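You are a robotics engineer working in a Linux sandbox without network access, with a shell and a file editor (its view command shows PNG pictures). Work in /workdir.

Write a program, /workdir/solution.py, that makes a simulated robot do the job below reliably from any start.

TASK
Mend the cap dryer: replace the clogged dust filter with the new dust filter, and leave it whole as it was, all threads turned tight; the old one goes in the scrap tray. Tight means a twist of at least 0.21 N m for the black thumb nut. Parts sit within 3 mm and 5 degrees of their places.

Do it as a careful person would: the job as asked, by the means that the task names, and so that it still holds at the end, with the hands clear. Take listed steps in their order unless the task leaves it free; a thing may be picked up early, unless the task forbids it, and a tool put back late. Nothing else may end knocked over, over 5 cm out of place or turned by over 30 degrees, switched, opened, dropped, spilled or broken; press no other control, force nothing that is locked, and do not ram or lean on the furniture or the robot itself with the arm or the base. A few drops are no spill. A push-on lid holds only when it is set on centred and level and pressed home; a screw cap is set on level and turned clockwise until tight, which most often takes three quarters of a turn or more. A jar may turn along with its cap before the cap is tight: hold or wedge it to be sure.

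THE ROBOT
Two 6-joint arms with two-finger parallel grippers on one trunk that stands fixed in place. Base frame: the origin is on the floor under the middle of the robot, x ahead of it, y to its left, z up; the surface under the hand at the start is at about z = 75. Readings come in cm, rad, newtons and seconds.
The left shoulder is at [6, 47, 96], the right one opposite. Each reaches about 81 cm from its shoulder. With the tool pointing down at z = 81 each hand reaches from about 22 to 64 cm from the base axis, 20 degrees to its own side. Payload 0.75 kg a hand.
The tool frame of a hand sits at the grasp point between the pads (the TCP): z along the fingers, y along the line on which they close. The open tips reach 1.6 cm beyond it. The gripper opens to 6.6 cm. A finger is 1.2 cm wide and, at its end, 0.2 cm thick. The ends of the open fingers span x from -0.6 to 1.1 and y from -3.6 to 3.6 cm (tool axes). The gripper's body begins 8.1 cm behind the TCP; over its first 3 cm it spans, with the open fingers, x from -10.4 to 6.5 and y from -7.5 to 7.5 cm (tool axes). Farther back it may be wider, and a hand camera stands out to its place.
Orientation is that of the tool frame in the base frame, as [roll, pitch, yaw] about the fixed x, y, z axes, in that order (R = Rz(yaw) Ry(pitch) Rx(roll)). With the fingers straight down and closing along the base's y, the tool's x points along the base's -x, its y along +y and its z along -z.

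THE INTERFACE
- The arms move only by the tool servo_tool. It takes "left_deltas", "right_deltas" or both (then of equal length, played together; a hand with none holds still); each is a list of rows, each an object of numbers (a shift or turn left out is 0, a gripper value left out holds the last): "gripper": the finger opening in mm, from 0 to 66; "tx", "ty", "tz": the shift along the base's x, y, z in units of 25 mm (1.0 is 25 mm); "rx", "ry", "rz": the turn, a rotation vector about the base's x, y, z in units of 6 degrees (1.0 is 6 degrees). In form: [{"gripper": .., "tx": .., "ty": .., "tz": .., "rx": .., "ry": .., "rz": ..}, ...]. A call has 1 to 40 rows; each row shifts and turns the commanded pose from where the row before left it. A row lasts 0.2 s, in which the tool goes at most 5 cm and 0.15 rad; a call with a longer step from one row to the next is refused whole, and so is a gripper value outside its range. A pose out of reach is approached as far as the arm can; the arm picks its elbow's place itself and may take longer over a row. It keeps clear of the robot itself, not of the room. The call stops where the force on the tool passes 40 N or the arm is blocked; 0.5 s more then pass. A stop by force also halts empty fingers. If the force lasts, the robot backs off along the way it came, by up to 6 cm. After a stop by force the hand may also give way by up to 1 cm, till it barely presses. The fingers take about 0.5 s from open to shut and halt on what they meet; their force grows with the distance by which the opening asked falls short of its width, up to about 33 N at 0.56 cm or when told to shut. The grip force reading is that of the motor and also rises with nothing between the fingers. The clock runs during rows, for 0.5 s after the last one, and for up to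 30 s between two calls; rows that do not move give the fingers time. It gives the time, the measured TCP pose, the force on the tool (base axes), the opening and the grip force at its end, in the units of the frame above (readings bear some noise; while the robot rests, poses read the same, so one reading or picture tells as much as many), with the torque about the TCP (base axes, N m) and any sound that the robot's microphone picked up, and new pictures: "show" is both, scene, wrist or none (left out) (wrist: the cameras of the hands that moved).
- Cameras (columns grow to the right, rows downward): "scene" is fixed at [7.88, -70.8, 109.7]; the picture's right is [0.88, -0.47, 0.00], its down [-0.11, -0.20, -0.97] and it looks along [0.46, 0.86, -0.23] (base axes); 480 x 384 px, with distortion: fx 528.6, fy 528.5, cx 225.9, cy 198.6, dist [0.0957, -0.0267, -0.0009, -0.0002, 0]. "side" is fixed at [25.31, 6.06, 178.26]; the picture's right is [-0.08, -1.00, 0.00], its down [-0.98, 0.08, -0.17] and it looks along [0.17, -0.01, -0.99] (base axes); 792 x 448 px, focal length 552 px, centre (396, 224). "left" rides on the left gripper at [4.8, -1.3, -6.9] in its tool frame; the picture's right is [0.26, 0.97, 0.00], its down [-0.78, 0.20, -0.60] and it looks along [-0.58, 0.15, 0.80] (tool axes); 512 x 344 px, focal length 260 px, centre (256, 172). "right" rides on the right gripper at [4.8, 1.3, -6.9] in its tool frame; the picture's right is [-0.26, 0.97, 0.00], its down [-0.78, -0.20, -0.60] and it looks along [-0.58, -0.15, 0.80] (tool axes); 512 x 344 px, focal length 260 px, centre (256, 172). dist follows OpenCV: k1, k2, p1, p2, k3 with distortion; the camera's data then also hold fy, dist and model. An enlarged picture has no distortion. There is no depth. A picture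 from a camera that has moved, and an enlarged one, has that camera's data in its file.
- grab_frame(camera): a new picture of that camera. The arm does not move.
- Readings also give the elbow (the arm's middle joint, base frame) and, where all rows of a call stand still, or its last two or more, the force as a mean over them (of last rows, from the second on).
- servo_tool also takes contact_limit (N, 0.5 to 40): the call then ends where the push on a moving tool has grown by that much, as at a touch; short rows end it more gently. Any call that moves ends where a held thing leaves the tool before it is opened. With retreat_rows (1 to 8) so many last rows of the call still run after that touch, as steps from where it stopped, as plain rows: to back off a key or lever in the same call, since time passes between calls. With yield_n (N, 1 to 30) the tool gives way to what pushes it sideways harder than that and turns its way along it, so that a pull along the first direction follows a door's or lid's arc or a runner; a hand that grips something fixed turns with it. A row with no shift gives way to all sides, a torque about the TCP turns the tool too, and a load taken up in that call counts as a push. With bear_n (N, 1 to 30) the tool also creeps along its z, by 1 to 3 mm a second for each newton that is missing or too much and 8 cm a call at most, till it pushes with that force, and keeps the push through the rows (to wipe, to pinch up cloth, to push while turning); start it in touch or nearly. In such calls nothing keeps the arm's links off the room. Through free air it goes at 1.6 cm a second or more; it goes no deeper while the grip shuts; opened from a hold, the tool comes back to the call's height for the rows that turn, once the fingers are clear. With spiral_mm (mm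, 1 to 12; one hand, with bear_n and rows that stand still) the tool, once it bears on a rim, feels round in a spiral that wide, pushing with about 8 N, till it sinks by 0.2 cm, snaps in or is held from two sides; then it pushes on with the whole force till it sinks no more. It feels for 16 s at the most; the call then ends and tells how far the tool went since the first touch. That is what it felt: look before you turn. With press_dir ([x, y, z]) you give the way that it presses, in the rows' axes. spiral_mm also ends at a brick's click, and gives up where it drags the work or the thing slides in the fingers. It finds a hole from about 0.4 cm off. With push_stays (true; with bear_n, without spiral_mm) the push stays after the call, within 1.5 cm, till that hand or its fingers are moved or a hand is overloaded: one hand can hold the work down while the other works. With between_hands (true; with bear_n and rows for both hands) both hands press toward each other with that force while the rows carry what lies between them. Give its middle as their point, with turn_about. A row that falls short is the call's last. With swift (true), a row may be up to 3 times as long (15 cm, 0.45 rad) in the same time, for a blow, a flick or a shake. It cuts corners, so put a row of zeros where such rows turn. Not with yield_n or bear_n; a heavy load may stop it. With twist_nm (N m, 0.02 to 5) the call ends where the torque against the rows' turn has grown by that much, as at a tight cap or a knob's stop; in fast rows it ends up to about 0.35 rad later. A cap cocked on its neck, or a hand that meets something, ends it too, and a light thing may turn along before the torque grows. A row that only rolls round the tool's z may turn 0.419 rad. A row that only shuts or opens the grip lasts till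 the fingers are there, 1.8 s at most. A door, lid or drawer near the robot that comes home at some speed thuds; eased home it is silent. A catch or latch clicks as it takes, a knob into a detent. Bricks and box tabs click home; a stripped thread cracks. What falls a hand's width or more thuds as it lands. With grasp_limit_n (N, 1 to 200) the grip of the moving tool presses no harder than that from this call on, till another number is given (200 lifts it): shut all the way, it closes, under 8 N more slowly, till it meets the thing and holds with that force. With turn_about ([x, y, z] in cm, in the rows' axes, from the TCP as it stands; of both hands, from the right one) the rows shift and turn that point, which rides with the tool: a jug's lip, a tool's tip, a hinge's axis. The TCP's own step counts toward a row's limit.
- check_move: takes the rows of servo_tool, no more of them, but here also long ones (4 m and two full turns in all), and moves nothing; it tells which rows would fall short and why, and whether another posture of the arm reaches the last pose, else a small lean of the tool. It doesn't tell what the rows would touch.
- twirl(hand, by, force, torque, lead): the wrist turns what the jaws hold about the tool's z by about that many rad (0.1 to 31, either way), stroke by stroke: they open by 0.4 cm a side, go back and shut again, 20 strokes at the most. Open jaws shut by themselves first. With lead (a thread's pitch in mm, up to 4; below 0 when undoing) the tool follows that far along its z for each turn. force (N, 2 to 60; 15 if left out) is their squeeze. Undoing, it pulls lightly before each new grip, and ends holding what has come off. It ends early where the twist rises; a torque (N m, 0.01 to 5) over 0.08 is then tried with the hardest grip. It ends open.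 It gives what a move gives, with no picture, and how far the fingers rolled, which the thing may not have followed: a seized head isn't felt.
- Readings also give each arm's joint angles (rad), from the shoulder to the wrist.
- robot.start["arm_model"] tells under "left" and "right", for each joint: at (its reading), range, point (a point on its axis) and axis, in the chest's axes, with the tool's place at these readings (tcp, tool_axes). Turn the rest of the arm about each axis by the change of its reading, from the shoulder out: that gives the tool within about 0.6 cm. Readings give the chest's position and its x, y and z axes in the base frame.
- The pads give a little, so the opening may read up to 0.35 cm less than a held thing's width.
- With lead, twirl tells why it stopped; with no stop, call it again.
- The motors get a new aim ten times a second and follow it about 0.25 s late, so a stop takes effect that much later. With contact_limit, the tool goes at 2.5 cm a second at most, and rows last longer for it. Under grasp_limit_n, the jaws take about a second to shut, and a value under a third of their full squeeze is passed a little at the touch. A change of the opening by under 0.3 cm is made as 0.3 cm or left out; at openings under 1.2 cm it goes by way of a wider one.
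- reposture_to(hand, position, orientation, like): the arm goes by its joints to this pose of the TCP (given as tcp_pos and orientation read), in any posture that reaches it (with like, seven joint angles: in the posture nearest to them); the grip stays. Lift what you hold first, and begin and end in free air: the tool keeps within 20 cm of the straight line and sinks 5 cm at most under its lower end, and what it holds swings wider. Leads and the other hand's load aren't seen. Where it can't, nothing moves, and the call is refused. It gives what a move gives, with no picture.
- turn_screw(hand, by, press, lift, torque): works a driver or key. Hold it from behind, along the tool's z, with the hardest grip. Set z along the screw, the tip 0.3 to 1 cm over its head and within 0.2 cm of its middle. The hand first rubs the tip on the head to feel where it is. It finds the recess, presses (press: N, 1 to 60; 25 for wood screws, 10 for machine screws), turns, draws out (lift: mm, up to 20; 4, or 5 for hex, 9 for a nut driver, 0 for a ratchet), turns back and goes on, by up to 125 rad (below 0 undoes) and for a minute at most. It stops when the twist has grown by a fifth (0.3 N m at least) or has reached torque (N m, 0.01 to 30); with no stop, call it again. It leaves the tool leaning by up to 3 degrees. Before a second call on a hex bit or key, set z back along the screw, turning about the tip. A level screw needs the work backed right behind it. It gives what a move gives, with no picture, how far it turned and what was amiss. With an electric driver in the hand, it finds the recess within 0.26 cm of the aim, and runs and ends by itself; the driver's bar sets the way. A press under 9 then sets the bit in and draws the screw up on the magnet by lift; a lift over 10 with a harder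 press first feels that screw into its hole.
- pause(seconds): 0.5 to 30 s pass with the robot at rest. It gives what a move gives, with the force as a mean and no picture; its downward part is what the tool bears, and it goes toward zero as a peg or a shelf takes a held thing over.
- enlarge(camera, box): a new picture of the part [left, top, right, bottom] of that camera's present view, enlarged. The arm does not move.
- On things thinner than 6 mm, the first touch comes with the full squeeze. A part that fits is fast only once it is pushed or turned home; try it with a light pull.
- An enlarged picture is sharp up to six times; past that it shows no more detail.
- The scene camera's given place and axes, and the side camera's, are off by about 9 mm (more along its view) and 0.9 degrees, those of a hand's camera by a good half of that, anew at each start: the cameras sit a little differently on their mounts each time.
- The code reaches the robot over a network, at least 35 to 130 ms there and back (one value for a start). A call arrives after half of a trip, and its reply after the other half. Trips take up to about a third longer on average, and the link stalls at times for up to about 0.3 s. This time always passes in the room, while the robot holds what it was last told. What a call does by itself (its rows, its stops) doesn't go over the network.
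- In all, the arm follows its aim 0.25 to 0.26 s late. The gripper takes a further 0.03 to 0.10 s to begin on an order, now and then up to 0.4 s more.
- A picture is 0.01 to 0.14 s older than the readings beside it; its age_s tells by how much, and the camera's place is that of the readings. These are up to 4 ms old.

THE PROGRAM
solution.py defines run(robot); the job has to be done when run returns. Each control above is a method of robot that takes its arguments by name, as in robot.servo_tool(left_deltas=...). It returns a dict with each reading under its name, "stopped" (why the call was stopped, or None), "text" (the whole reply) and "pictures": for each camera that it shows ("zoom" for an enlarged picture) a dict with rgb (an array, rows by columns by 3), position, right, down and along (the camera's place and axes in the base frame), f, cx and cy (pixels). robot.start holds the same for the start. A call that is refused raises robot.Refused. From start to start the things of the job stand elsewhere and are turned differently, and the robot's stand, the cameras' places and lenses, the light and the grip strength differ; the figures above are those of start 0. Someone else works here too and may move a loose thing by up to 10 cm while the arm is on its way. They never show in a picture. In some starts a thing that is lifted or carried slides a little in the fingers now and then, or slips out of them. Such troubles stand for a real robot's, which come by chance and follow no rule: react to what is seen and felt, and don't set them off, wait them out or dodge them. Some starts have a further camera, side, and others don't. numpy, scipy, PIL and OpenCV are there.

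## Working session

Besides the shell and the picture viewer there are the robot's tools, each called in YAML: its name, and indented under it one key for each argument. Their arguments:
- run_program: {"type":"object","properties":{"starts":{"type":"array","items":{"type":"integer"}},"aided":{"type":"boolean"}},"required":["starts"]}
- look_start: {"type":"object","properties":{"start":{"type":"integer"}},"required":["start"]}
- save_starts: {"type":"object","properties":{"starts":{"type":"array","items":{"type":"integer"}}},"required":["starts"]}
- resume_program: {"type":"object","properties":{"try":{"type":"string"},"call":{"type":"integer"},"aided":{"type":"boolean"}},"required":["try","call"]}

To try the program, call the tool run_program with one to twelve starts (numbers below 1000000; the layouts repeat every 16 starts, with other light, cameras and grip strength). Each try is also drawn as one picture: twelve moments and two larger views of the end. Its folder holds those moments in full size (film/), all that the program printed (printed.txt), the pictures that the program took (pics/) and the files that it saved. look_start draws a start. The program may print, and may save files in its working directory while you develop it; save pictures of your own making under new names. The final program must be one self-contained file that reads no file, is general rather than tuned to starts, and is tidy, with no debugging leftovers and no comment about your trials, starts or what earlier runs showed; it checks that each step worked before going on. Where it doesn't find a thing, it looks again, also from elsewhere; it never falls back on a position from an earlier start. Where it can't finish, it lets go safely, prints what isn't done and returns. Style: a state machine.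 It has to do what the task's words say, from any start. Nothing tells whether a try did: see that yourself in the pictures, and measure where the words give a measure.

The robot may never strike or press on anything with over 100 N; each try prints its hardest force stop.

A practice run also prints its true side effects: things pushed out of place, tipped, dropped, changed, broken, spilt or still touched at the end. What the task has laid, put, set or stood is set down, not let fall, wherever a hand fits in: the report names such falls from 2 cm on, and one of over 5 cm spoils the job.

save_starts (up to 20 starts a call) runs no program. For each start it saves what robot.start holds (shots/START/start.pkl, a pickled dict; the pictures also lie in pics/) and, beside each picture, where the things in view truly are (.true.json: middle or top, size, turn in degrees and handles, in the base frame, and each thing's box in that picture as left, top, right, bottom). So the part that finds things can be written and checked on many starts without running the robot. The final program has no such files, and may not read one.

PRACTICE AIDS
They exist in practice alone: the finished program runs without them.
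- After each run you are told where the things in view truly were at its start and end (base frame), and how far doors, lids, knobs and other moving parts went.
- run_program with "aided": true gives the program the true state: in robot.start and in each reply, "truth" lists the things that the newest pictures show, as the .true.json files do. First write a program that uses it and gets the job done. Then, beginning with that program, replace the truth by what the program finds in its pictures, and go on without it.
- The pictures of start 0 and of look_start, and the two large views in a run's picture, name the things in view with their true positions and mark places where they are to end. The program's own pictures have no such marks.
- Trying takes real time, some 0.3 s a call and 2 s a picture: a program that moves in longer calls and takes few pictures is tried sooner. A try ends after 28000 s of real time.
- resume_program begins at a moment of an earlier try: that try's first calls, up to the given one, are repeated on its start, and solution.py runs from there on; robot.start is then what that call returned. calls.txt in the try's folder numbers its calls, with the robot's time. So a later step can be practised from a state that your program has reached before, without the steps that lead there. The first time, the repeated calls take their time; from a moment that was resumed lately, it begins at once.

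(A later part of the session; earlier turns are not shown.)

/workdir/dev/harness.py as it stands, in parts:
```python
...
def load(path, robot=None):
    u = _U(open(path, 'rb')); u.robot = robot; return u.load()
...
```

```bash
cd /workdir; cat src/i_plan.py
```

```text
# ---------------------------------------------------------------- planning

LEANS = np.radians(np.arange(-35, 36, 5))
LEAN_COSTS = 4 * LEANS ** 2 + 15 * np.maximum(LEANS - 0.15, 0) ** 2   # the camera sees badly from low down
AIM_PIXEL = (256, 135)   # the middle of what the fingers leave free of a picture
STROKE_HEIGHT = 1.0      # of the pads above a nut's foot
NUT_GAPE = 3.8
CROWDED = 9.0            # the cost of having to make room
HEADROOM = 14.5          # above this over the board, no loose part can be in the way
SWEEP = 0.8              # of one stroke; it turns the eight-sided nut on by one side


def skin_of(part):
    return np.vstack([solid.skin() for solid in part.hull])


class Planner:
    """Chooses postures, grasps, places and routes by their cost; what can't be done costs infinitely much."""

    def __init__(self, bench, arms):
        self.bench, self.arms = bench, arms

    def arm_room(self, arm, q, **leaving_out):
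        """The least distance of the gripper's body, wrist and forearm from anything, for each posture."""
        _, elbow, wrist, tool = arm.chain.frames(q)
        limbs = np.concatenate([apply(wrist, np.outer((0, 3, 6), UP)),
                                apply(elbow, np.outer((0, 7, 14, 20, 25), UP))], axis=-2)
        return np.minimum(self.bench.room_at(apply(tool, arm.body), **leaving_out).min(axis=-1),
                          self.bench.room_at(limbs, **leaving_out).min(axis=-1) - 4.0)

    def pose_cost(self, arm, tools, opening, **leaving_out):
        """The cost of standing at each of the tool poses."""
        q = arm.chain.solve(tools)
        cost = arm.chain.strain(q)
        open_to = np.isfinite(cost)
        if open_to.any():
            body = self.arm_room(arm, q[open_to], **leaving_out)
            fingers = self.bench.room_at(apply(tools[open_to], finger_points(opening)), **leaving_out).min(axis=-1)
            cost[open_to] += np.where((body > 0.45) & (fingers > 0.12), 2 * np.maximum(1.5 - body, 0) ** 2, np.inf)
        return cost

    def place_cost(self, arm, part, poses, holds, site):
        """The cost of lifting the part from poses, or lowering it to them; holds are its poses in the tool frame."""
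        tools = poses @ inv(holds)
        lift = self.bench.lift_from(part, poses.reshape(-1, 4, 4)[0], site)
        cost = np.maximum(*(self.pose_cost(arm, shift(z=z) @ tools, part.gape, but=part, tray=site is not Site.TRAY)
                            for z in (0.0, lift)))
        if site is Site.BOARD:   # there, the things beside the fingers' flanks are placed less exactly
            points = finger_points(part.gape)
            room = self.bench.room_at(apply(tools, points[points[:, 2] < -0.5]), but=part).min(axis=-1)
            cost += 1.5 * np.maximum(1.4 - room, 0) ** 2
        return cost

    def past_held(self, arm, part, tool, hold):
        """The camera with the tool at that pose, the dryer's model, and what hides it."""
        solids, others = self.bench.dryer_model(but=part)
        screens = [Placed(part.hull, tool @ hold)] + [other for other in others if other.solids is not part.solids]
        return arm.camera_at(tool, part.width), Placed(solids, self.bench.dryer), screens

    def blur(self, arm, part, tool, hold):
        """How badly a picture from this pose would show the dryer's place, and that of the held part."""
        camera, model, screens = self.past_held(arm, part, tool, hold)
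        prior = spread_of(0.4, 0.4, 0.2, 0.01, 0.01, 0.04)
        dryer = camera.expected_spread(model, prior, screens)
        own = camera.expected_spread(Placed(part.solids, tool @ hold), prior)
        return tuple(math.sqrt(s[0, 0] + s[1, 1] + (0 if part.round and s is own else STUD_X ** 2 * s[5, 5]))
                     for s in (dryer, own))

    def with_sight(self, arm, part, cost, poses, holds):
        """The costs with that of the view added, for the cheapest of the ways to hold the part over its seat."""
        poses, holds = (np.broadcast_to(T, cost.shape + (4, 4)).reshape(-1, 4, 4) for T in (poses, holds))
        total, lift = np.full(cost.size, np.inf), shift(z=part.clear - part.seat[2, 3])
        for k in np.argsort(cost, axis=None)[:120]:
            if cost.flat[k] < total.min() + (0 if part.round else 3):
                dryer, own = self.blur(arm, part, lift @ poses[k] @ inv(holds[k]), holds[k])
                total[k] = cost.flat[k] + min(4 * dryer, 1.0) + 10 * own
        return total.reshape(cost.shape)

    def grasps(self, arm, part, site):
        """The ways for the arm to take the part to the site, as (cost, hold), the cheapest first."""
        holds = inv(shift(z=part.grip) @ pointing_down(HEADINGS[:, None], LEANS) @ shift(*-PADS))
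        here = self.bench.pose_of(part)
        fits = Placed(part.hull, np.eye(4)).distance(apply(inv(holds), arm.body)).min(axis=-1) > 0.5
        cost = np.where(fits, LEAN_COSTS, np.inf) + self.place_cost(arm, part, here, holds, part.site)
        if site is not Site.BOARD:
            there = self.place_cost(arm, part, self.goal(part, site), holds, site)
            cost = cost + np.minimum(there, there.min(axis=0) + (np.min(part.yaw_cost) if site is Site.DRYER else 0))
        if not part.round:
            cost = self.with_sight(arm, part, cost, self.goal(part, Site.DRYER), holds)
        offered = (cost <= np.sort(cost, axis=None)[11]) | (cost == cost.min(axis=0))   # with the best of each lean
        offered &= np.isfinite(cost)
        return sorted(zip(cost[offered], holds[offered]), key=lambda grasp: grasp[0])

    def goal(self, part, site):
        return self.bench.dryer @ part.seat if site is Site.DRYER else self.bench.tray @ shift(z=TRAY_FLOOR)

    def places(self, part, site, taker):
        """The poses that the part may take at the site, with their costs."""
        if site is Site.BOARD:
            return self.free_spots(part, taker)
        turned = part.yaw_cost if site is Site.DRYER else 0.0
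        return self.goal(part, site) @ spin("z", HEADINGS), np.where(HEADINGS == 0, 0.0, turned)

    def placing(self, arm, part, hold, site, poses, cost):
        """The cost and the pose of the best of these places for the held part."""
        poses = shift(z=max(0.0, 0.2 - apply(inv(hold), finger_points(part.gape))[:, 2].min())) @ poses
        rough = cost + arm.chain.strain(arm.chain.solve(poses @ inv(hold)))
        likely = np.argsort(rough)[:400]
        poses, cost = poses[likely], cost[likely] + self.place_cost(arm, part, poses[likely], hold, site)
        if site is Site.DRYER:
            cost = self.with_sight(arm, part, cost, poses, hold)
        return cost.min(), poses[cost.argmin()]

    def reach_costs(self, arm, part, spots):
        """How awkward it is for the arm to take the part from each spot."""
        away, leans = arm.chain.shoulder - spots[:, :3, 3], LEANS[LEANS >= 0]
        tools = shift(z=part.grip + 3) @ spots[:, None] @ pointing_down(np.arctan2(away[:, 1:2], away[:, :1]), leans)
        return (arm.chain.strain(arm.chain.solve(tools @ shift(*-PADS))) + 4 * leans ** 2).min(axis=1)

    def spot_costs(self, part, spots, but):
        """For each spot and heading, how tight a place it is for the part."""
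        bench, skin, middles = self.bench, skin_of(part), spots[:, :3, 3] + 0.4 * UP

        def room_at(points):
            return np.minimum.reduce([thing.distance(points) for thing in bench.obstacles(but)]
                                     + [bench.surroundings(points) + 0.5])

        radius, cost = part.hull[0].radius, np.full((len(spots), len(HEADINGS)), np.inf)
        margin = bench.margin_at(middles) - 0.55 * radius
        free = (room_at(middles) > max(radius + 1.2, 4.0)) & (margin > 1.0)
        poses = spots[free, None] @ spin("z", HEADINGS[:1 if part.round else None])
        room = room_at(apply(poses, skin[skin[:, 2] == skin[:, 2].min()] * (1, 1, 0) + 0.4 * UP)).min(axis=-1)
        cost[free] = np.where(room > 1.2, 0.12 * np.maximum(4.0 - room, 0) ** 2, np.inf)
        extra = 0.1 * np.maximum(3.5 - margin, 0) ** 2 + 0.01 * np.linalg.norm(middles - bench.dryer[:3, 3], axis=-1)
        for T in bench.bad_spots:
            extra += np.maximum(part.bulk + 8 - np.linalg.norm(spots[:, :2, 3] - T[:2, 3], axis=-1), 0)
        if part is bench.hood:   # it would be in the gripper's way
            for T in (bench.dryer, bench.tray, bench.pose_of(bench.fresh)):
                extra += 0.03 * np.maximum(16 - np.linalg.norm(spots[:, :2, 3] - T[:2, 3], axis=-1), 0) ** 2
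        return cost + extra[:, None]

    def crowding(self, part, spots):
        """For each spot of the part, the least cost found for then parking the parts that are still to come off."""
        bench, waiting = self.bench, []
        for later in [bench.hood, bench.clogged, bench.guard, bench.charcoal, *bench.nuts]:
            if later is part or later.site is not Site.DRYER or bench.fresh.site is Site.DRYER:
                continue
            arms = self.takers(later, Site.DRYER)
            reach = np.min([self.reach_costs(arm, later, spots) for arm in arms[:1] or self.arms], axis=0)
            if later is bench.clogged:   # it needs a spot only if it has to change hands
                scrappers = self.takers(later, Site.TRAY)
                if not scrappers or set(arms) & set(scrappers):
                    continue
                reach += self.reach_costs(scrappers[0], later, spots)
            waiting.append((later.bulk, reach + self.spot_costs(later, spots, part).min(axis=1)))
        apart = np.linalg.norm(spots[:, None, :2, 3] - spots[:, :2, 3], axis=-1)
        best, dice = np.full(len(spots), np.inf), np.random.default_rng(0)
        for _ in range(24):
            room, total = apart - part.bulk, np.zeros(len(spots))
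            for bulk, cost in waiting:
                usable = np.flatnonzero(np.isfinite(cost))
                if len(usable):
                    offers = np.where(room[:, usable] > bulk, cost[usable], CROWDED)
                    pick = (offers + spots[usable, :2, 3] @ dice.normal(0, 0.06, 2)).argmin(axis=1)
                    total += offers[np.arange(len(spots)), pick]
                    room = np.minimum(room, apart[usable[pick]] - bulk)
                else:
                    total += CROWDED
            best = np.minimum(best, total)
        return best

    def free_spots(self, part, taker):
        """Poses on the board where the part may wait till the taker fetches it, with their costs."""
        x, y = grid(span(-15, 15, 1.5), span(-30, 30, 1.5)).T
        spots = shift(*apply(self.bench.board, np.c_[x, y, 0 * x]).T[:2], BOARD_TOP)
        crowding = self.crowding(part, spots)
        if part is self.bench.cage and not part.shifted:   # where it is in the way, the other arm can move it on
            handed_on = np.max([self.reach_costs(arm, part, spots) for arm in self.arms], axis=0)
            crowding = np.minimum(crowding, handed_on + CROWDED)
        cost = self.spot_costs(part, spots, part) + (self.reach_costs(taker, part, spots) + crowding)[:, None]
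        return (spots[:, None] @ spin("z", HEADINGS)).reshape(-1, 4, 4), cost.ravel()

    def transfer(self, part, site, busy):
        """The cost, arm, hold, site and taker of the part's next move; by way of the board if need be."""
        for target, taker in [(site, None)] + [(Site.BOARD, taker) for taker in self.takers(part, site)]:
            best = (np.inf,)
            for arm in sorted(self.arms, key=lambda arm: arm is not busy):
                grasps = self.grasps(arm, part, target)
                places = self.places(part, target, taker or arm) if grasps else None
                for cost, hold in grasps:
                    cost += 0.5 * (arm is not busy)
                    if cost + places[1].min() + 0.5 < best[0]:
                        cost += self.placing(arm, part, hold, target, *places)[0]
                        best = (cost, arm, hold) if cost < best[0] else best
            if np.isfinite(best[0]):
                return (*best, target, taker or best[1])
        return np.inf, None, None, None, None

    def takers(self, part, site):
        """The arms that could put the part at the site, the handiest first."""
        if site is Site.BOARD:
            return []
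        holds = inv(shift(z=part.grip) @ pointing_down(HEADINGS[:, None], LEANS) @ shift(*-PADS))
        tools = shift(z=np.array([0.0, self.bench.lift_from(part, self.goal(part, site), site)]))[:, None, None]
        tools = tools @ self.goal(part, site) @ inv(holds)
        costs = {arm: (arm.chain.strain(arm.chain.solve(tools)).max(axis=0) + LEAN_COSTS).min() for arm in self.arms}
        return sorted((arm for arm in self.arms if np.isfinite(costs[arm])), key=costs.get)

    def strokes(self, nut, busy):
        """The arm for turning the nut, and its tool's pose in the nut's frame at mid-stroke."""
        rolls, leans = around(64), np.radians([0, 4, 8, 11, 14, 17, 20, 23])
        half = round(SWEEP / 2 / rolls[1])
        axes = shift(z=STROKE_HEIGHT) @ pointing_down(around(16)[:, None], leans)
        tools = axes[:, :, None] @ spin("z", rolls) @ shift(-0.6 * PADS[0], 0.0, -PADS[2])
        down, best = shift(z=-nut.rise) @ self.bench.pose_of(nut) @ tools, (np.inf,)
        for arm in self.arms:
            cost = self.pose_cost(arm, down, NUT_GAPE, but=nut)
            cost = np.maximum(cost, arm.chain.strain(arm.chain.solve(shift(z=1.0) @ down)))
            cost += 30 * tools[..., 2, 1] ** 2 + 25 * leans[:, None] ** 2 + 0.5 * (arm is not busy)
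            above = np.maximum(*(self.pose_cost(arm, shift(z=z) @ down[:, :, ::2], NUT_GAPE, but=nut)
                                 for z in (1.5, 3.0))).repeat(2, axis=-1)
            total = np.max([np.roll(cost, k, axis=-1) for k in range(-half, half + 1)], axis=0) + 0.3 * above
            if total.min() < best[0]:
                best = (total.min(), arm, tools.reshape(-1, 4, 4)[total.argmin()])
        if not np.isfinite(best[0]):
            raise Trouble("no arm can turn the %s" % nut.name)
        return best[1:]

    def peek(self, arm, part, hold, seat, used):
        """A pose near the seat from which the dryer shows well beside the held part, away from the poses used."""
        over = shift(z=part.clear - part.seat[2, 3]) @ seat @ inv(hold)
        moves = [(0.0, 0.0, 0.0)] + [(r * math.cos(a), r * math.sin(a), z) for a in around(8)
                                     for r, z in ((3.5, 1.0), (7.0, 1.0), (11.0, 1.0))]
        tools = shift(*np.transpose(moves)) @ over
        cost = self.pose_cost(arm, tools, part.width) + 0.04 * np.linalg.norm(moves, axis=1)
        points = np.vstack([finger_points(part.width), apply(hold, skin_of(part))])
        for share in span(0.2, 1.0, 0.1):   # the hand goes straight on to the seat
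            way = shift(*share * np.transpose(moves[1:])) @ over
            room = np.minimum(self.bench.room_at(apply(way, points)).min(axis=-1),
                              self.arm_room(arm, arm.chain.solve(way)) + 0.9)
            cost[1:][room < 0.9 + 0.5 * share] = np.inf
        for k in np.flatnonzero(np.isfinite(cost)):
            camera, model, screens = self.past_held(arm, part, tools[k], hold)
            cost[k] += 10 * self.blur(arm, part, tools[k], hold)[0]
            cost[k] += 0.1 * max(GOOD_VIEW - len(camera.outline(model, screens)), 0)
            cost[k] += sum(max(9.0 - norm((tools[k] - T)[:2, 3]), 0) for T in used)
        return tools[cost.argmin()]

    def tray_view(self, arm, part, hold):
        """A pose well above the tray from which much of it, and of the board round it, shows beside the held part."""
        points = apply(self.bench.tray, grid(span(-9, 9, 1.5), span(-9, 9, 1.5), [2.0]))
        rise = BOARD_TOP + HEADROOM - (arm.T @ hold)[2, 3]
        tools = shift(*grid(span(-16, 16, 4), span(-16, 16, 4), [rise, rise + 6]).T) @ arm.T
        cost = self.pose_cost(arm, tools, part.width)
        for k in np.flatnonzero(np.isfinite(cost)):
            camera = arm.camera_at(tools[k], part.width)
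            cost[k] -= 10 * camera.shows(points, [Placed(part.hull, tools[k] @ hold)]).mean()
        return tools[cost.argmin()] if np.isfinite(cost.min()) else self.above(arm, arm.T, rise, part.width)

    def viewpoint(self, arm, point, height, used=()):
        """A pose from which the camera looks down on the point from that height, unlike the poses used so far."""
        tools = pointing_down(HEADINGS[:, None], LEANS).reshape(-1, 4, 4)
        rays = tools[:, :3, :3] @ arm.camera_at(np.eye(4), WIDE_OPEN).rays(AIM_PIXEL)
        eyes = point + rays * (height / np.minimum(rays[:, 2:], -0.2))
        tools[:, :3, 3] = eyes - tools[:, :3, :3] @ arm.mount[:3, 3]
        cost = self.pose_cost(arm, tools, WIDE_OPEN) + 8 * (1 + unit(rays)[:, 2])
        cost += 0.15 * np.abs(arm.chain.solve(tools) - arm.posture)[:, 5]
        cost[self.bench.room_at(apply(tools, PADS)) < 4.0] = np.inf
        for T in used:
            cost += 2 * np.exp(-wrap(yaw_of(tools) - yaw_of(T)) ** 2)
        if not np.isfinite(cost.min()):
            raise Trouble("the %s hand can't get a view" % arm.name)
        return tools[cost.argmin()]

    def raised(self, arm, T, z):
        """Poses within reach with the pads at that height: one that leans further than T, one drawn inwards."""
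        chain, T = arm.chain, shift(z=z - apply(T, PADS)[2]) @ T
        inward = unit((chain.shoulder - T[:3, 3]) * (1, 1, 0))
        steps, turn = np.arange(25)[:, None], np.cross(UP, inward)
        leaning = np.array([nudged(T, np.r_[0, 0, 0, 0.03 * k * turn]) for k in steps])
        drawn = shift(*(0.7 * steps * inward).T) @ T
        return [poses[(chain.strain(chain.solve(poses)) + 0.1 * steps[:, 0]).argmin()] for poses in (leaning, drawn)]

    def above(self, arm, T, rise, opening):
        """The tool so far above T, or as near to that as the arm can stand."""
        tools = np.array([shift(z=rise) @ T] + self.raised(arm, T, apply(T, PADS)[2] + rise))
        return tools[(self.pose_cost(arm, tools, opening) + (0.0, 0.7, 1.5)).argmin()]

    def route(self, arm, goal, opening, part=None, hold=None):
        """Tool poses that lead to the goal well clear of everything; longer ways go over the loose parts' heads."""
        points = finger_points(opening)
        if part:
            points = np.vstack([points, apply(hold, skin_of(part))])
        start = arm.T
        low, high = sorted(apply(T, PADS)[2] for T in (start, goal))
        ways = [[goal]]
        for z in [low, high] + list(np.arange(high + 2, max(high + 5, BOARD_TOP + 36), 2.0)):
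            for A, B in zip(self.raised(arm, start, max(z, apply(start, PADS)[2])),
                            self.raised(arm, goal, max(z, apply(goal, PADS)[2]))):
                ways.append([T for T, end in ((A, start), (B, goal)) if norm(twist_between(T, end)) > 0.3] + [goal])
        best = (np.inf,)
        for way in ways:
            q = arm.chain.solve(np.array([start] + way))
            tools = np.concatenate([arm.chain.path(a, b, 1.0) for a, b in zip(q, q[1:])])
            q = arm.chain.solve(tools)
            room = np.minimum(self.arm_room(arm, q), self.bench.room_at(apply(tools, points)).min(axis=-1))
            strain = np.minimum(arm.chain.strain(q), 30)
            steps = np.diff(apply(tools, PADS), axis=0)
            is_low = apply(tools[1:], points)[..., 2].min(axis=-1) < BOARD_TOP + HEADROOM
            length = np.linalg.norm(steps, axis=1).sum() + 4 * np.linalg.norm(steps[is_low, :2], axis=1).sum()
            cost = 0.04 * length + 0.2 * len(way) + 0.3 * (np.maximum(2.5 - room, 0) ** 2).sum() + 0.02 * strain.sum()
            if room.min() > min(0.5, room[0] - 0.2, room[-1] - 0.2) and cost < best[0]:
                best = (cost, way)
        if not np.isfinite(best[0]):
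            raise Trouble("the %s hand finds no clear way" % arm.name)
        return best[1]
```

```bash
cd /workdir; sed -n 1,465p src/j_job.py
```

```text
# ---------------------------------------------------------------- the job

TIGHT = 0.21        # N m, as the task asks
TIGHT_AIM = 0.36    # well above that, as the reading isn't exact
PATIENCE = 20       # how many troubles are put up with
LOOKOUTS = ((40, 16), (45, -8), (34, 26), (48, -18), (48, 12), (32, 0))
# the looks for a lost part: how far from its last place in x and y, from what height, and within what radius
SEARCHES = [(0.0, 0.0, 24.0, 11.0), (0.0, 0.0, 30.0, 14.0), (0.0, 0.0, 38.0, 28.0)] + [
    (far * math.cos(a), far * math.sin(a), 26.0, 12.0) for far, count in ((14, 6), (28, 12)) for a in around(count)]


class State(enum.Enum):
    """Each state is run by the method of Job with its name, which gives the next state."""

    (SURVEY, CHOOSE, UNSCREW, DRAW_OFF, LOOK_ROUND, PLAN, MAKE_ROOM, APPROACH, GRASP, LIFT, CARRY, SET_DOWN, PEEK,
     SEAT, RELEASE, SCREW, HAUL_BACK, TIGHTEN, RECOVER, BACK_OFF, SEARCH, GIVE_UP, FINISH, END) = range(24)


def teal_spots(view):
    """Pixels in the middle of the view's teal patches, the largest first."""
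    mask = ((view.tones[..., 1] < -2.0) & (view.tones[..., 2] < -0.8)).astype(np.uint8)
    _, _, stats, middles = cv2.connectedComponentsWithStats(mask)
    areas = stats[1:, cv2.CC_STAT_AREA]
    return [middles[1 + k] + 0.5 for k in np.argsort(-areas)[:4] if areas[k] > 60]


def is_red(warmth, purple):
    return (warmth > 2.0) & (purple > 0.9)


def is_wood(warmth, purple):
    return (warmth - 2 * purple > 0.5) & (purple < 0.5)


def levelled(T, z=BOARD_TOP):
    return upright(T[0, 3], T[1, 3], z, yaw_of(T))


class Job:
    def __init__(self, robot):
        self.robot, self.arms = robot, [Arm(robot, "left"), Arm(robot, "right")]
        self.belief = Belief(self.arms)
        self.bench = bench = Bench(self.belief)
        self.planner = Planner(bench, self.arms)
        outer = [bench.cage, *bench.nuts, bench.hood, bench.guard, bench.charcoal]
        self.steps = ([(part, Site.BOARD) for part in outer] + [(bench.clogged, Site.TRAY)]
                      + [(part, Site.DRYER) for part in [bench.fresh] + outer[::-1]])
        self.state, self.troubles, self.last_trouble, self.stops = State.SURVEY, 0, "", 0
        self.arm = self.arms[1]
        self.hold = self.site = self.taker = self.target = self.stroke = self.anchor = self.droop = self.home = None
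        self.creep, self.hauls = np.eye(4), 0   # how the strokes have moved the dryer from its home

    def run(self):
        while self.state is not State.END:
            try:
                self.state = getattr(self, self.state.name.lower())()
            except (Trouble, self.robot.Refused) as trouble:
                self.note(trouble)
                self.state = State.RECOVER
            if self.troubles >= PATIENCE and self.state in (State.RECOVER, State.PLAN):
                self.state = State.GIVE_UP

    def note(self, trouble):
        self.troubles, self.last_trouble = self.troubles + 1, str(trouble)

    @property
    def part(self):
        return self.steps[0][0]

    # ------------------------------------------------------------ moving about

    def travel(self, goal, opening=None):
        arm, holding = self.arm, self.steps and self.part.site is Site.HAND
        load = (self.part, self.hold) if holding else ()
        for T in self.planner.route(arm, goal, max(arm.opening, opening or 0), *load):
            way = arm.miss(T)
            if holding and -way[2] > max(2.0, norm(way[:2])):
                arm.descend(T)
            else:
                arm.go(T, 2.0 if holding else 3.0, opening)

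    def rest(self):
        self.travel(shift(28, 42 * self.arm.side, BOARD_TOP + 34) @ pointing_down(math.pi, 0.1))

    def use(self, arm):
        if self.arm is not arm:
            self.rest()
        self.arm = arm

    def look_from_above(self, point, height, used, either_arm=False):
        if either_arm and point[1] * self.arm.side < -13:
            self.use(self.arms[self.arm is self.arms[0]])
        used.append(self.planner.viewpoint(self.arm, np.array([point[0], point[1], BOARD_TOP]), height, used))
        self.travel(used[-1], WIDE_OPEN)
        if not self.arm.calibrated:
            self.arm.calibrate()
        return self.arm.look()

    # ------------------------------------------------------------ seeing

    def sight_dryer(self, view, radius=0.0, turns=(0.0,), but=None, insist=False):
        """Gives how many edge samples of the dryer showed. With insist, it has to show unless it is mostly hidden."""
        solids, others = self.bench.dryer_model(but)
        if self.part.site is Site.HAND:
            others.append(Placed(self.part.solids, self.arm.T @ self.hold))
        seen = self.belief.sight(self.arm, view, solids, others, radius, turns)
        if insist and not seen and len(view.outline(Placed(solids, self.bench.dryer), others)) > 1.3 * GOOD_VIEW:
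            raise Trouble("the dryer isn't where it was")
        return seen

    def find_dryer(self, view):
        """Find the dryer for the first time, by its base and by the teal knob of its cage."""
        bench, fits = self.bench, []
        solids = [BASE] + [Placed(part.solids, part.seat) for part in (bench.cage, bench.hood, *bench.nuts)]
        knob = bench.cage.seat[2, 3] + bench.cage.top - 0.5
        starts = scan(view, [BASE], shift(*view.on_level(AIM_PIXEL, BOARD_TOP)), 22.0, HALF_ROUND, keep=5)
        for pixel in teal_spots(view):
            guess = shift(*view.on_level(pixel, BOARD_TOP + knob)[:2], BOARD_TOP)
            starts += [nudged(start, np.r_[0, 0, 0, np.cross(UP, twist_between(start, guess)[:3]) / knob])
                       for start in scan(view, [BASE], guess, 3.5, HALF_ROUND, keep=3)]
        for start in starts:
            spread = self.belief.spread_at(self.arm, start[:3, 3]) + spread_of(0.6, 0.6, 0.2, 0.01, 0.01, 0.05)
            near = locate(view, solids, start, spread_of(0.3, 0.3, 0.4, 0.04, 0.04, 0.05))[0]
            fits.append(fit_edges(view, solids, near.T, levelled(near.T), spread))
        best = max(fits, key=lambda fit: fit.merit, default=None)
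        if best and best.holds(0.5, 120):
            self.belief.dryer = levelled(best.T)
            if not self.belief.take_in(self.arm, view, solids, (), best.T):
                self.belief.dryer = None

    def find_loose(self, view, part, guess, radius):
        """The fit of a part that lies within radius of guess, or None."""
        bench = self.bench
        spread = spread_of(0.5, 0.5, 0.35, 0.03, 0.03, 0.1)
        fits = [fit for fit in locate(view, part.solids, guess, spread, bench.screens(part), radius, part.turns)
                if bench.could_lie(part, fit.T)]
        if fits and part is self.part and fits[0].holds(0.3, 12) and not fits[0].holds(0.8):
            fits[0] = self.try_tilts(view, fits[0])
        share, merit = (0.5, 0.0) if radius < 5 else (0.62, 13.0)
        return next((fit for fit in fits if fit.holds(share) and fit.merit > merit), None)

    def try_tilts(self, view, fit):
        """A clearly better fit of the part as leaning on something, or else the fit as it is."""
        part, middle = self.part, shift(z=self.part.hull[0].top / 2)
        starts = shift(z=0.3) @ fit.T @ middle @ spin("z", around(6)) @ spin("y", 0.35) @ spin("z", -around(6))
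        spread, screens = spread_of(0.4, 0.4, 0.3, 0.12, 0.12, 0.1), self.bench.screens(part)
        best = max((locate(view, part.solids, T, spread, screens)[0] for T in starts @ inv(middle)),
                   key=lambda fit: fit.merit)
        return best if best.holds(0.75, 25) and best.merit > 1.3 * fit.merit and tilt_of(best.T) > TILTED else fit

    def find_on_seat(self, view, part, rises=(0.0,)):
        """Whether the view shows the part on or over its seat. If it doesn't sit right there, it counts as astray."""
        seat, spread = self.bench.dryer @ part.seat, spread_of(0.3, 0.3, 0.3, 0.04, 0.04, 0.05)
        fit = max((locate(view, part.solids, shift(z=rise) @ seat, spread, self.bench.screens(part), 0.8)[0]
                   for rise in rises), key=lambda fit: fit.merit)
        off = twist_between(seat, fit.T)
        if not fit.holds(0.5) or fit.merit < 9 or off[2] < -0.7:
            return False
        right = norm(off[:2]) < part.leeway and abs(off[2]) < 0.35 and norm(off[3:5]) < 0.08
        part.site, part.pose = Site.DRYER if right or part.threaded else Site.ASTRAY, fit.T
        return True

    def find_bulky_parts(self, view):
        """Bring the places of the waiting hood and cage up to date. Gives those of them that the view shows."""
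        found = []
        for part in (self.bench.hood, self.bench.cage):
            for radius in (1.5, 11.0) if part.site is Site.BOARD and part is not self.part else ():
                fit = self.find_loose(view, part, levelled(part.pose), radius)
                if fit and fit.holds(0.5, 60):
                    part.pose = fit.T
                    found.append(part)
                    break
        return found

    def hood_offset(self, view):
        """How far the hood stands beside the middle of the base, as far as the view shows it."""
        bench, hood = self.bench, self.bench.hood
        seen = self.sight_dryer(view, 1.5, but=hood)
        spread = spread_of(0.15, 0.15, 0.1, 0.01, 0.01, 0.02)
        fit = fit_edges(view, hood.solids, bench.pose_of(hood), bench.pose_of(hood), spread, bench.screens(hood))
        return np.clip((inv(bench.dryer) @ fit.T if seen and fit.holds(0.5, 60) else hood.seat)[:2, 3], -0.2, 0.2)

    def find_tray(self, views, guess, radius):
        others = [Placed(part.hull, self.bench.pose_of(part)) for part in self.bench.standing()]
        if self.part.site is Site.HAND:
            others.append(Placed(self.part.hull, self.arm.T @ self.hold))
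        tray, cover = find_patch(views, is_red, TRAY[0].half[:2], levelled(guess, BOARD_TOP + 2), radius,
                                 wrap(HALF_ROUND[:9], math.pi / 2), others)
        if cover > 0.4:
            self.bench.tray = levelled(tray)
        return cover > 0.4

    def find_board(self, views):
        things = [Placed([BASE], self.bench.dryer), Placed(Cage.hull, self.bench.pose_of(self.bench.cage))]
        board, cover = find_patch(views, is_wood, BOARD_HALF, shift(42, 5, BOARD_TOP), 18.0,
                                  span(-0.12, 0.12, 0.02), things)
        return board if cover > 0.3 else None

    def tray_has_moved(self, view, distance):
        """Whether the tray is further than distance from where it was. If not, the hand ends where it stood."""
        before, start = self.bench.tray, self.arm.T
        hidden = not self.find_tray([view], before, 12.0)
        if hidden:
            self.travel(self.planner.tray_view(self.arm, self.part, self.hold))
            if not self.find_tray([self.arm.look()], before, 16.0):
                raise Trouble("the tray isn't where it was")
        moved = norm((self.bench.tray - before)[:2, 3]) > distance
        if hidden and not moved:
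            self.travel(start)
        return moved

    def observe(self, radius, view=None):
        """Look at the part where it lies. Gives how far it is from where it was thought to be."""
        part, before, view = self.part, self.bench.pose_of(self.part), view or self.arm.look()
        if part.site is Site.DRYER:
            found = self.sight_dryer(view, radius)
        else:
            found = self.find_loose(view, part, levelled(before) if part.site is Site.BOARD else before, radius)
            if found:
                part.pose, part.site = found.T, Site.ASTRAY if tilt_of(found.T) > TILTED else part.site
        if not found:
            raise Trouble("the %s isn't where it was" % part.name)
        moved = twist_between(before, self.bench.pose_of(part))
        return norm(moved[:3]) + 8 * abs(moved[5])

    def inspect_hold(self):
        """Look at how the part sits in the fingers, and give the view."""
        arm, part, view = self.arm, self.part, self.arm.look()
        if abs(arm.opening - part.width) > 0.45:
            raise Trouble("the %s isn't in the fingers" % part.name)
        held, across = arm.T @ self.hold, arm.T[:3, 1]
        swing = np.r_[np.cross(across, held[:3, 3] - apply(arm.T, PADS)), across]
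        spread = spread_of(0.25, 0.25, 0.25, 0.02, 0.02, 0.06) + np.outer(swing, swing) * 0.12 ** 2
        best = locate(view, part.solids, held, spread, radius=0.8)[0]
        for angle in (0.15, -0.15, 0.3, -0.3, 0.5, -0.5):
            if best.share < 0.6:
                swung = arm.T @ shift(*PADS) @ spin("y", angle) @ shift(*-PADS) @ self.hold
                best = max(best, locate(view, part.solids, swung, spread, radius=0.8)[0], key=lambda fit: fit.merit)
        if not best.holds(0.4, 15):
            raise Trouble("the %s can't be made out in the fingers" % part.name)
        self.hold = inv(arm.T) @ best.T
        return view

    # ------------------------------------------------------------ states: taking stock

    def survey(self):
        """Look about till both hands have seen the dryer, and the board, the tray and the new filter are found."""
        bench, views, used, sighted = self.bench, {}, {arm: [] for arm in self.arms}, set()
        for arm in self.arms:
            arm.go(self.planner.raised(arm, arm.T, BOARD_TOP + 30)[1], 2.0)
        for k, point in enumerate(LOOKOUTS * 2):
            self.use(self.arms[k % 2])
            for _ in range(2):
                aim = point if bench.dryer is None or self.arm in sighted else bench.dryer[:2, 3]
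                view = self.look_from_above(aim, 38.0, used[self.arm])
                views[view] = self.arm
                if bench.dryer is None:
                    self.find_dryer(view)
                if bench.dryer is not None and self.sight_dryer(view, 3.0) and self.arm.calibrated:
                    sighted.add(self.arm)
            for view, arm in views.items():
                arm.place_view(view)
            if len(sighted) == 2 and self.take_stock(views):
                return State.CHOOSE
        self.last_trouble = "the dryer, the new filter or the tray can't be found"
        return State.GIVE_UP

    def take_stock(self, views):
        bench, board = self.bench, self.find_board(views)
        if board is None or not self.find_tray(views, board, 34.0):
            return False
        fits = list(filter(None, (self.find_loose(view, bench.fresh, board, 32.0) for view in views)))
        if fits:
            bench.fresh.pose = max(fits, key=lambda fit: fit.merit).T
            bench.board, bench.fresh.site = board, Site.BOARD
        return bool(fits)

    def choose(self):
        part, site = self.steps[0]
        on_stud = isinstance(part, Nut) and part.site is Site.DRYER
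        if part.site is site and (not on_stud or part.tight):
            self.steps, self.hauls = self.steps[1:], 0
            return State.CHOOSE if self.steps else State.FINISH
        if on_stud:
            return State.SCREW if site is Site.DRYER else State.UNSCREW
        return State.LOOK_ROUND

    def look_round(self):
        """See to the hood: the close views don't show it, and it is tall enough to be in the gripper's way."""
        hood, used = self.bench.hood, []
        if hood.site is Site.BOARD and self.part is not hood:
            for height in (34.0, 38.0):
                view = self.look_from_above(hood.pose[:2, 3], height, used, either_arm=True)
                self.sight_dryer(view, 3.0)
                if hood in self.find_bulky_parts(view):
                    break
        elif self.steps[0] == (self.bench.cage, Site.DRYER):
            offs = [self.hood_offset(self.look_from_above(self.bench.dryer[:2, 3], 31.0, used)) for _ in range(2)]
            # the cage has play in the hood and the hood on its studs, so the cage is aimed between the two middles
            hood.seat[:2, 3] = np.mean(offs, axis=0)
            self.bench.cage.seat[:2, 3] = 0.35 * hood.seat[:2, 3]
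        return State.PLAN

    # ------------------------------------------------------------ states: moving a part

    def plan(self):
        cage = self.bench.cage
        cost, arm, self.hold, self.site, self.taker = self.planner.transfer(*self.steps[0], self.arm)
        if cost >= (CROWDED if cage.site is Site.BOARD and not cage.shifted and self.part is not cage else np.inf):
            return State.MAKE_ROOM
        self.use(arm)
        return State.APPROACH

    def make_room(self):
        """Have the bulkiest of the waiting parts put further aside."""
        waiting = [part for part in self.bench.standing(self.part) if part.site is Site.BOARD and not part.shifted]
        if not waiting:
            raise Trouble("no arm can move the %s" % self.part.name)
        part = max(waiting, key=lambda part: part.bulk)
        part.site, part.shifted = Site.ASTRAY, True
        self.steps.insert(0, (part, Site.BOARD))
        return State.PLAN

    def grasp_pose(self, rise=0.0):
        return shift(z=rise) @ self.bench.pose_of(self.part) @ inv(self.hold)

    def approach(self):
        part, arm = self.part, self.arm
        over = part.top - part.grip + 1.5
        self.travel(self.planner.above(arm, self.grasp_pose(), over + 3.0, part.gape), part.gape)
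        if self.observe(3.5) > 2.0:
            return State.PLAN
        arm.go(self.planner.above(arm, self.grasp_pose(), over, part.gape), 1.0)
        return State.GRASP if self.observe(2.0) < 1.0 else State.PLAN

    def grasp(self):
        part, arm, bench = self.part, self.arm, self.bench
        arm.align(self.grasp_pose(part.top - part.grip + 1.0), 0.25, 2)
        arm.descend(self.grasp_pose(0.2))
        if self.observe(1.0) > 0.6:
            raise Trouble("the %s has moved" % part.name)
        arm.align(self.grasp_pose(), 0.1, 3)
        before = arm.T
        arm.grip(0.0)
        if abs(arm.opening - part.width) > 0.35:
            raise Trouble("the fingers missed the %s" % part.name)
        self.hold = inv(before) @ bench.pose_of(part)
        return State.LIFT

    def lift(self):
        part, arm, bench = self.part, self.arm, self.bench
        start, site, part.pose = arm.T, part.site, bench.pose_of(part)
        part.site = Site.HAND
        if not arm.pull(shift(z=0.8) @ start, 4):
            arm.feel_slack()
            arm.go(start, 0.5)
            part.site = site
            raise Trouble("the %s doesn't come off" % part.name)
        arm.go(shift(z=bench.lift_from(part, part.pose, site)) @ start, 0.5)
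        if site is Site.DRYER:
            self.belief.loosen(0.15, 0.02)
        self.inspect_hold()
        return State.CARRY

    def carry(self):
        part, arm, planner = self.part, self.arm, self.planner
        places = planner.places(part, self.site, self.taker)
        cost, self.target = planner.placing(arm, part, self.hold, self.site, *places)
        if not np.isfinite(cost):
            if self.site is Site.BOARD:
                raise Trouble("there is no place for the %s" % part.name)
            self.site = Site.BOARD
            return State.CARRY
        if self.site is Site.DRYER:
            self.target = inv(self.bench.dryer) @ self.target
            return State.PEEK
        self.bench.bad_spots.append(self.target)   # till the part stands there
        self.travel(shift(z=self.bench.lift_from(part, self.target, self.site)) @ self.target @ inv(self.hold))
        return State.SET_DOWN

    def set_down(self):
        part, arm = self.part, self.arm
        view = self.inspect_hold()
        if self.site is Site.TRAY and self.tray_has_moved(view, 1.0):
            return State.CARRY
        arm.descend(shift(z=0.7) @ self.target @ inv(self.hold))
        if self.site is Site.TRAY and self.tray_has_moved(self.inspect_hold(), 1.7):
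            raise Trouble("the tray has moved")
        arm.press_down(3.0)
        if (arm.T @ self.hold)[2, 3] > self.target[2, 3] + 0.7:
            raise Trouble("something is under the %s" % part.name)
        self.bench.bad_spots.pop()
        return State.RELEASE

    def peek(self):
        """Sight the dryer beside the held part, from further places till enough of it has shown."""
        seen, used = 0, []
        while len(used) < 3 and seen < GOOD_VIEW:
            used.append(self.planner.peek(self.arm, self.part, self.hold, self.bench.dryer @ self.target, used))
            self.travel(used[-1])
            seen += self.sight_dryer(self.inspect_hold(), 2.5)
        if not seen:
            raise Trouble("the dryer can't be made out")
        return State.SEAT

    def seat(self):
        part, arm, bench = self.part, self.arm, self.bench
        inward = unit((arm.chain.shoulder - (bench.dryer @ part.seat)[:3, 3]) * (1, 1, 0))

        def at(height):
            return bench.dryer @ shift(z=height - part.seat[2, 3]) @ self.target @ inv(self.hold)

        def guide():
            return apply(self.hold, part.guide * UP)

        def off():
            return apply(inv(bench.dryer @ part.seat) @ arm.T, guide()) - part.guide * UP

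        def seen_off():
            self.belief.loosen(0.15, 0.015)
            self.sight_dryer(self.inspect_hold(), insist=True)
            return off()

        def seated(within):
            if norm(off()[:2]) > 0.7:
                raise Trouble("the %s has slid off its seat" % part.name)
            return off()[2] < within

        arm.go(at(part.clear), 1.0)
        arm.align(at(part.clear), 0.15, 2)
        arm.descend(at(part.entry + 0.7))
        self.sight_dryer(self.inspect_hold(), insist=True)
        arm.align(at(part.entry + 0.4), 0.2, 2)
        arm.steer(shift(*part.drift * inward) @ at(part.entry), guide(), 0.06)
        arm.press_down(3.0)
        self.belief.loosen(0.1, 0.01)
        sunk = min(0.5 * (part.entry - part.seat[2, 3]), 0.8)
        if isinstance(part, Nut):   # its height tells too little: it is on its stud if it sinks or can't slide
            before = seen_off()
            arm.press_down(4.0, spiral_mm=4)
            moved = seen_off() - before
            if moved[2] > -0.2 and norm(moved[:2]) > 0.3:
                raise Trouble("the %s slides about on its stud" % part.name)
        elif not seated(sunk):
            arm.press_down(4.0, spiral_mm=4)
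        if not seated(0.3):
            arm.press_down(3.0)
        if not seated(sunk):
            raise Trouble("the %s doesn't find its seat" % part.name)
        for _ in range(3 if part is bench.cage else 0):   # its pin has play in the hood
            if norm(seen_off()[:2]) < 0.07:
                break
            arm.steer(at(part.entry), guide(), 0.05, 3)
        return State.RELEASE

    def let_go(self):
        arm, part = self.arm, self.part
        arm.grip(part.gape)
        arm.go(shift(z=part.top - part.grip + 1.0) @ arm.T, 0.5)

    def release(self):
        part, arm = self.part, self.arm
        part.site, part.pose = self.site, arm.T @ self.hold
        self.let_go()
        arm.go(self.planner.above(arm, arm.T, 2.0, part.gape), 1.5)
```

```bash
cd /workdir; cat tools/mont.py | head -30; ls runs/057_start276/pics | grep png | tail -22; python3 - <<'E'
import json,glob
for f in sorted(glob.glob('runs/057_start276/pics/*.json'))[-20:]:
    j=json.load(open(f)); print(f[-14:], {k:j[k] for k in ('position','along','right') if k in j})
E
cat tools/build.py; ls dev; cat tools/lg.sh
```

```text
import sys,cv2,numpy as np,glob
def mont(files,out,cols=3,scale=1.0,gain=1.0,label=True):
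    ims=[]
    for f in files:
        i=cv2.imread(f) if isinstance(f,str) else f
        i=np.clip(255*(i/255.)**(1/gain),0,255).astype(np.uint8)
        if scale!=1: i=cv2.resize(i,None,fx=scale,fy=scale,interpolation=cv2.INTER_CUBIC if scale>1 else cv2.INTER_AREA)
        if label and isinstance(f,str): cv2.putText(i,f.split('/')[-1][:-4],(3,12),0,0.45,(0,255,255),1)
        ims.append(i)
    h=max(i.shape[0] for i in ims);w=max(i.shape[1] for i in ims)
    rows=(len(ims)+cols-1)//cols
    o=np.zeros((rows*h,cols*w,3),np.uint8)
    for k,i in enumerate(ims): o[k//cols*h:k//cols*h+i.shape[0],k%cols*w:k%cols*w+i.shape[1]]=i
    cv2.imwrite(out,o)
if __name__=='__main__':
    mont(sys.argv[5:],sys.argv[1],int(sys.argv[2]),float(sys.argv[3]),float(sys.argv[4]))
577_left.png
581_left.png
599_left.png
603_left.png
607_left.png
610_left.png
614_left.png
620_left.png
625_left.png
631_left.png
639_left.png
644_left.png
647_left.png
652_left.png
659_left.png
662_left.png
665_left.png
668_left.png
671_left.png
674_left.png
677_left.png
680_left.png
/599_left.json {'position': [36.74, 11.14, 96.77], 'along': [-0.4376, 0.0035, -0.8992], 'right': [-0.022, -0.9998, 0.0069]}
/603_left.json {'position': [49.79, 11.74, 109.69], 'along': [-0.1644, -0.1162, -0.9795], 'right': [0.1831, -0.9794, 0.0854]}
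/607_left.json {'position': [46.41, 27.05, 88.88], 'along': [0.4303, -0.4727, -0.769], 'right': [0.7422, 0.6702, 0.0033]}
/610_left.json {'position': [46.36, 27.16, 86.6], 'along': [0.441, -0.4872, -0.7537], 'right': [0.7489, 0.6626, 0.0099]}
/614_left.json {'position': [46.39, 27.18, 84.87], 'along': [0.4525, -0.4834, -0.7494], 'right': [0.7428, 0.6693, 0.0168]}
/620_left.json {'position': [46.23, 27.23, 87.02], 'along': [0.4424, -0.4922, -0.7496], 'right': [0.7495, 0.6619, 0.0077]}
/625_left.json {'position': [28.54, 10.64, 97.53], 'along': [0.6853, -0.0119, -0.7281], 'right': [0.0126, 0.9999, -0.0045]}
/631_left.json {'position': [28.31, 10.87, 96.52], 'along': [0.6864, -0.0212, -0.7269], 'right': [0.0195, 0.9998, -0.0108]}
/639_left.json {'position': [28.31, 10.86, 97.17], 'along': [0.6774, -0.0002, -0.7356], 'right': [0.0153, 0.9998, 0.0138]}
/644_left.json {'position': [51.61, 8.86, 102.37], 'along': [-0.4402, -0.0974, -0.8926], 'right': [0.2312, -0.9729, -0.0078]}
/647_left.json {'position': [51.43, 9.05, 99.65], 'along': [-0.406, -0.1198, -0.906], 'right': [0.2235, -0.9742, 0.0287]}
/652_left.json {'position': [51.26, 9.03, 96.53], 'along': [-0.4024, -0.119, -0.9077], 'right': [0.2189, -0.9752, 0.0308]}
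/659_left.json {'position': [51.1, 8.96, 98.5], 'along': [-0.4075, -0.1131, -0.9061], 'right': [0.2205, -0.9751, 0.0226]}
/662_left.json {'position': [51.14, 8.82, 99.98], 'along': [-0.4074, -0.1133, -0.9062], 'right': [0.2137, -0.9766, 0.026]}
/665_left.json {'position': [51.22, 8.78, 101.91], 'along': [-0.4045, -0.1161, -0.9071], 'right': [0.2142, -0.9764, 0.0294]}
/668_left.json {'position': [51.17, 8.78, 103.69], 'along': [-0.405, -0.1162, -0.9069], 'right': [0.2126, -0.9766, 0.0303]}
/671_left.json {'position': [51.23, 8.73, 104.8], 'along': [-0.4043, -0.1172, -0.907], 'right': [0.2137, -0.9764, 0.031]}
/674_left.json {'position': [51.29, 8.66, 106.21], 'along': [-0.4063, -0.1159, -0.9064], 'right': [0.2154, -0.9762, 0.0282]}
/677_left.json {'position': [51.32, 8.62, 107.35], 'along': [-0.4099, -0.1145, -0.9049], 'right': [0.218, -0.9756, 0.0247]}
/680_left.json {'position': [51.34, 8.53, 108.9], 'along': [-0.4109, -0.1168, -0.9042], 'right': [0.2172, -0.9757, 0.0273]}
import glob,sys
def source(): return '\n\n'.join(open(f).read() for f in sorted(glob.glob('/workdir/src/*.py')))
if __name__=='__main__':
    s=source()
    for extra in sys.argv[1:]:
        s+='\n\n'+(open(extra).read() if extra.endswith('.py') else extra+'\n')
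    open('/workdir/solution.py','w').write(s); compile(s,'solution.py','exec'); print(len(s.split('\n')),'lines')
__pycache__
e3.py
err0.py
exp1.py
exp2.py
exp3.py
fing0.py
geo0.py
harness.py
hdr.py
lib0.py
load.py
off.py
parfit.py
plan_test.py
rec.py
ribfit.py
slack.py
slack2.py
slack3.py
strk.py
t1.py
t2.py
t3.py
t4.py
t5.py
t6.py
t7.py
tau.py
tq.py
x_drift.py
x_nut.py
#!/bin/bash
# usage: lg.sh RUN [n0 [n1]] ; compact log
awk -v a=${2:-0} -v b=${3:-99999} '{ if ($0 ~ /^[0-9]+ t=/) n=$1+0; if (n>=a && n<=b) print }' /workdir/runs/$1/log.txt | cut -c1-${W:-175} | sed 's/ off \[.*//' | grep -v "${X:-^    [0-9]* sight ok\|^    bear 3}"
```

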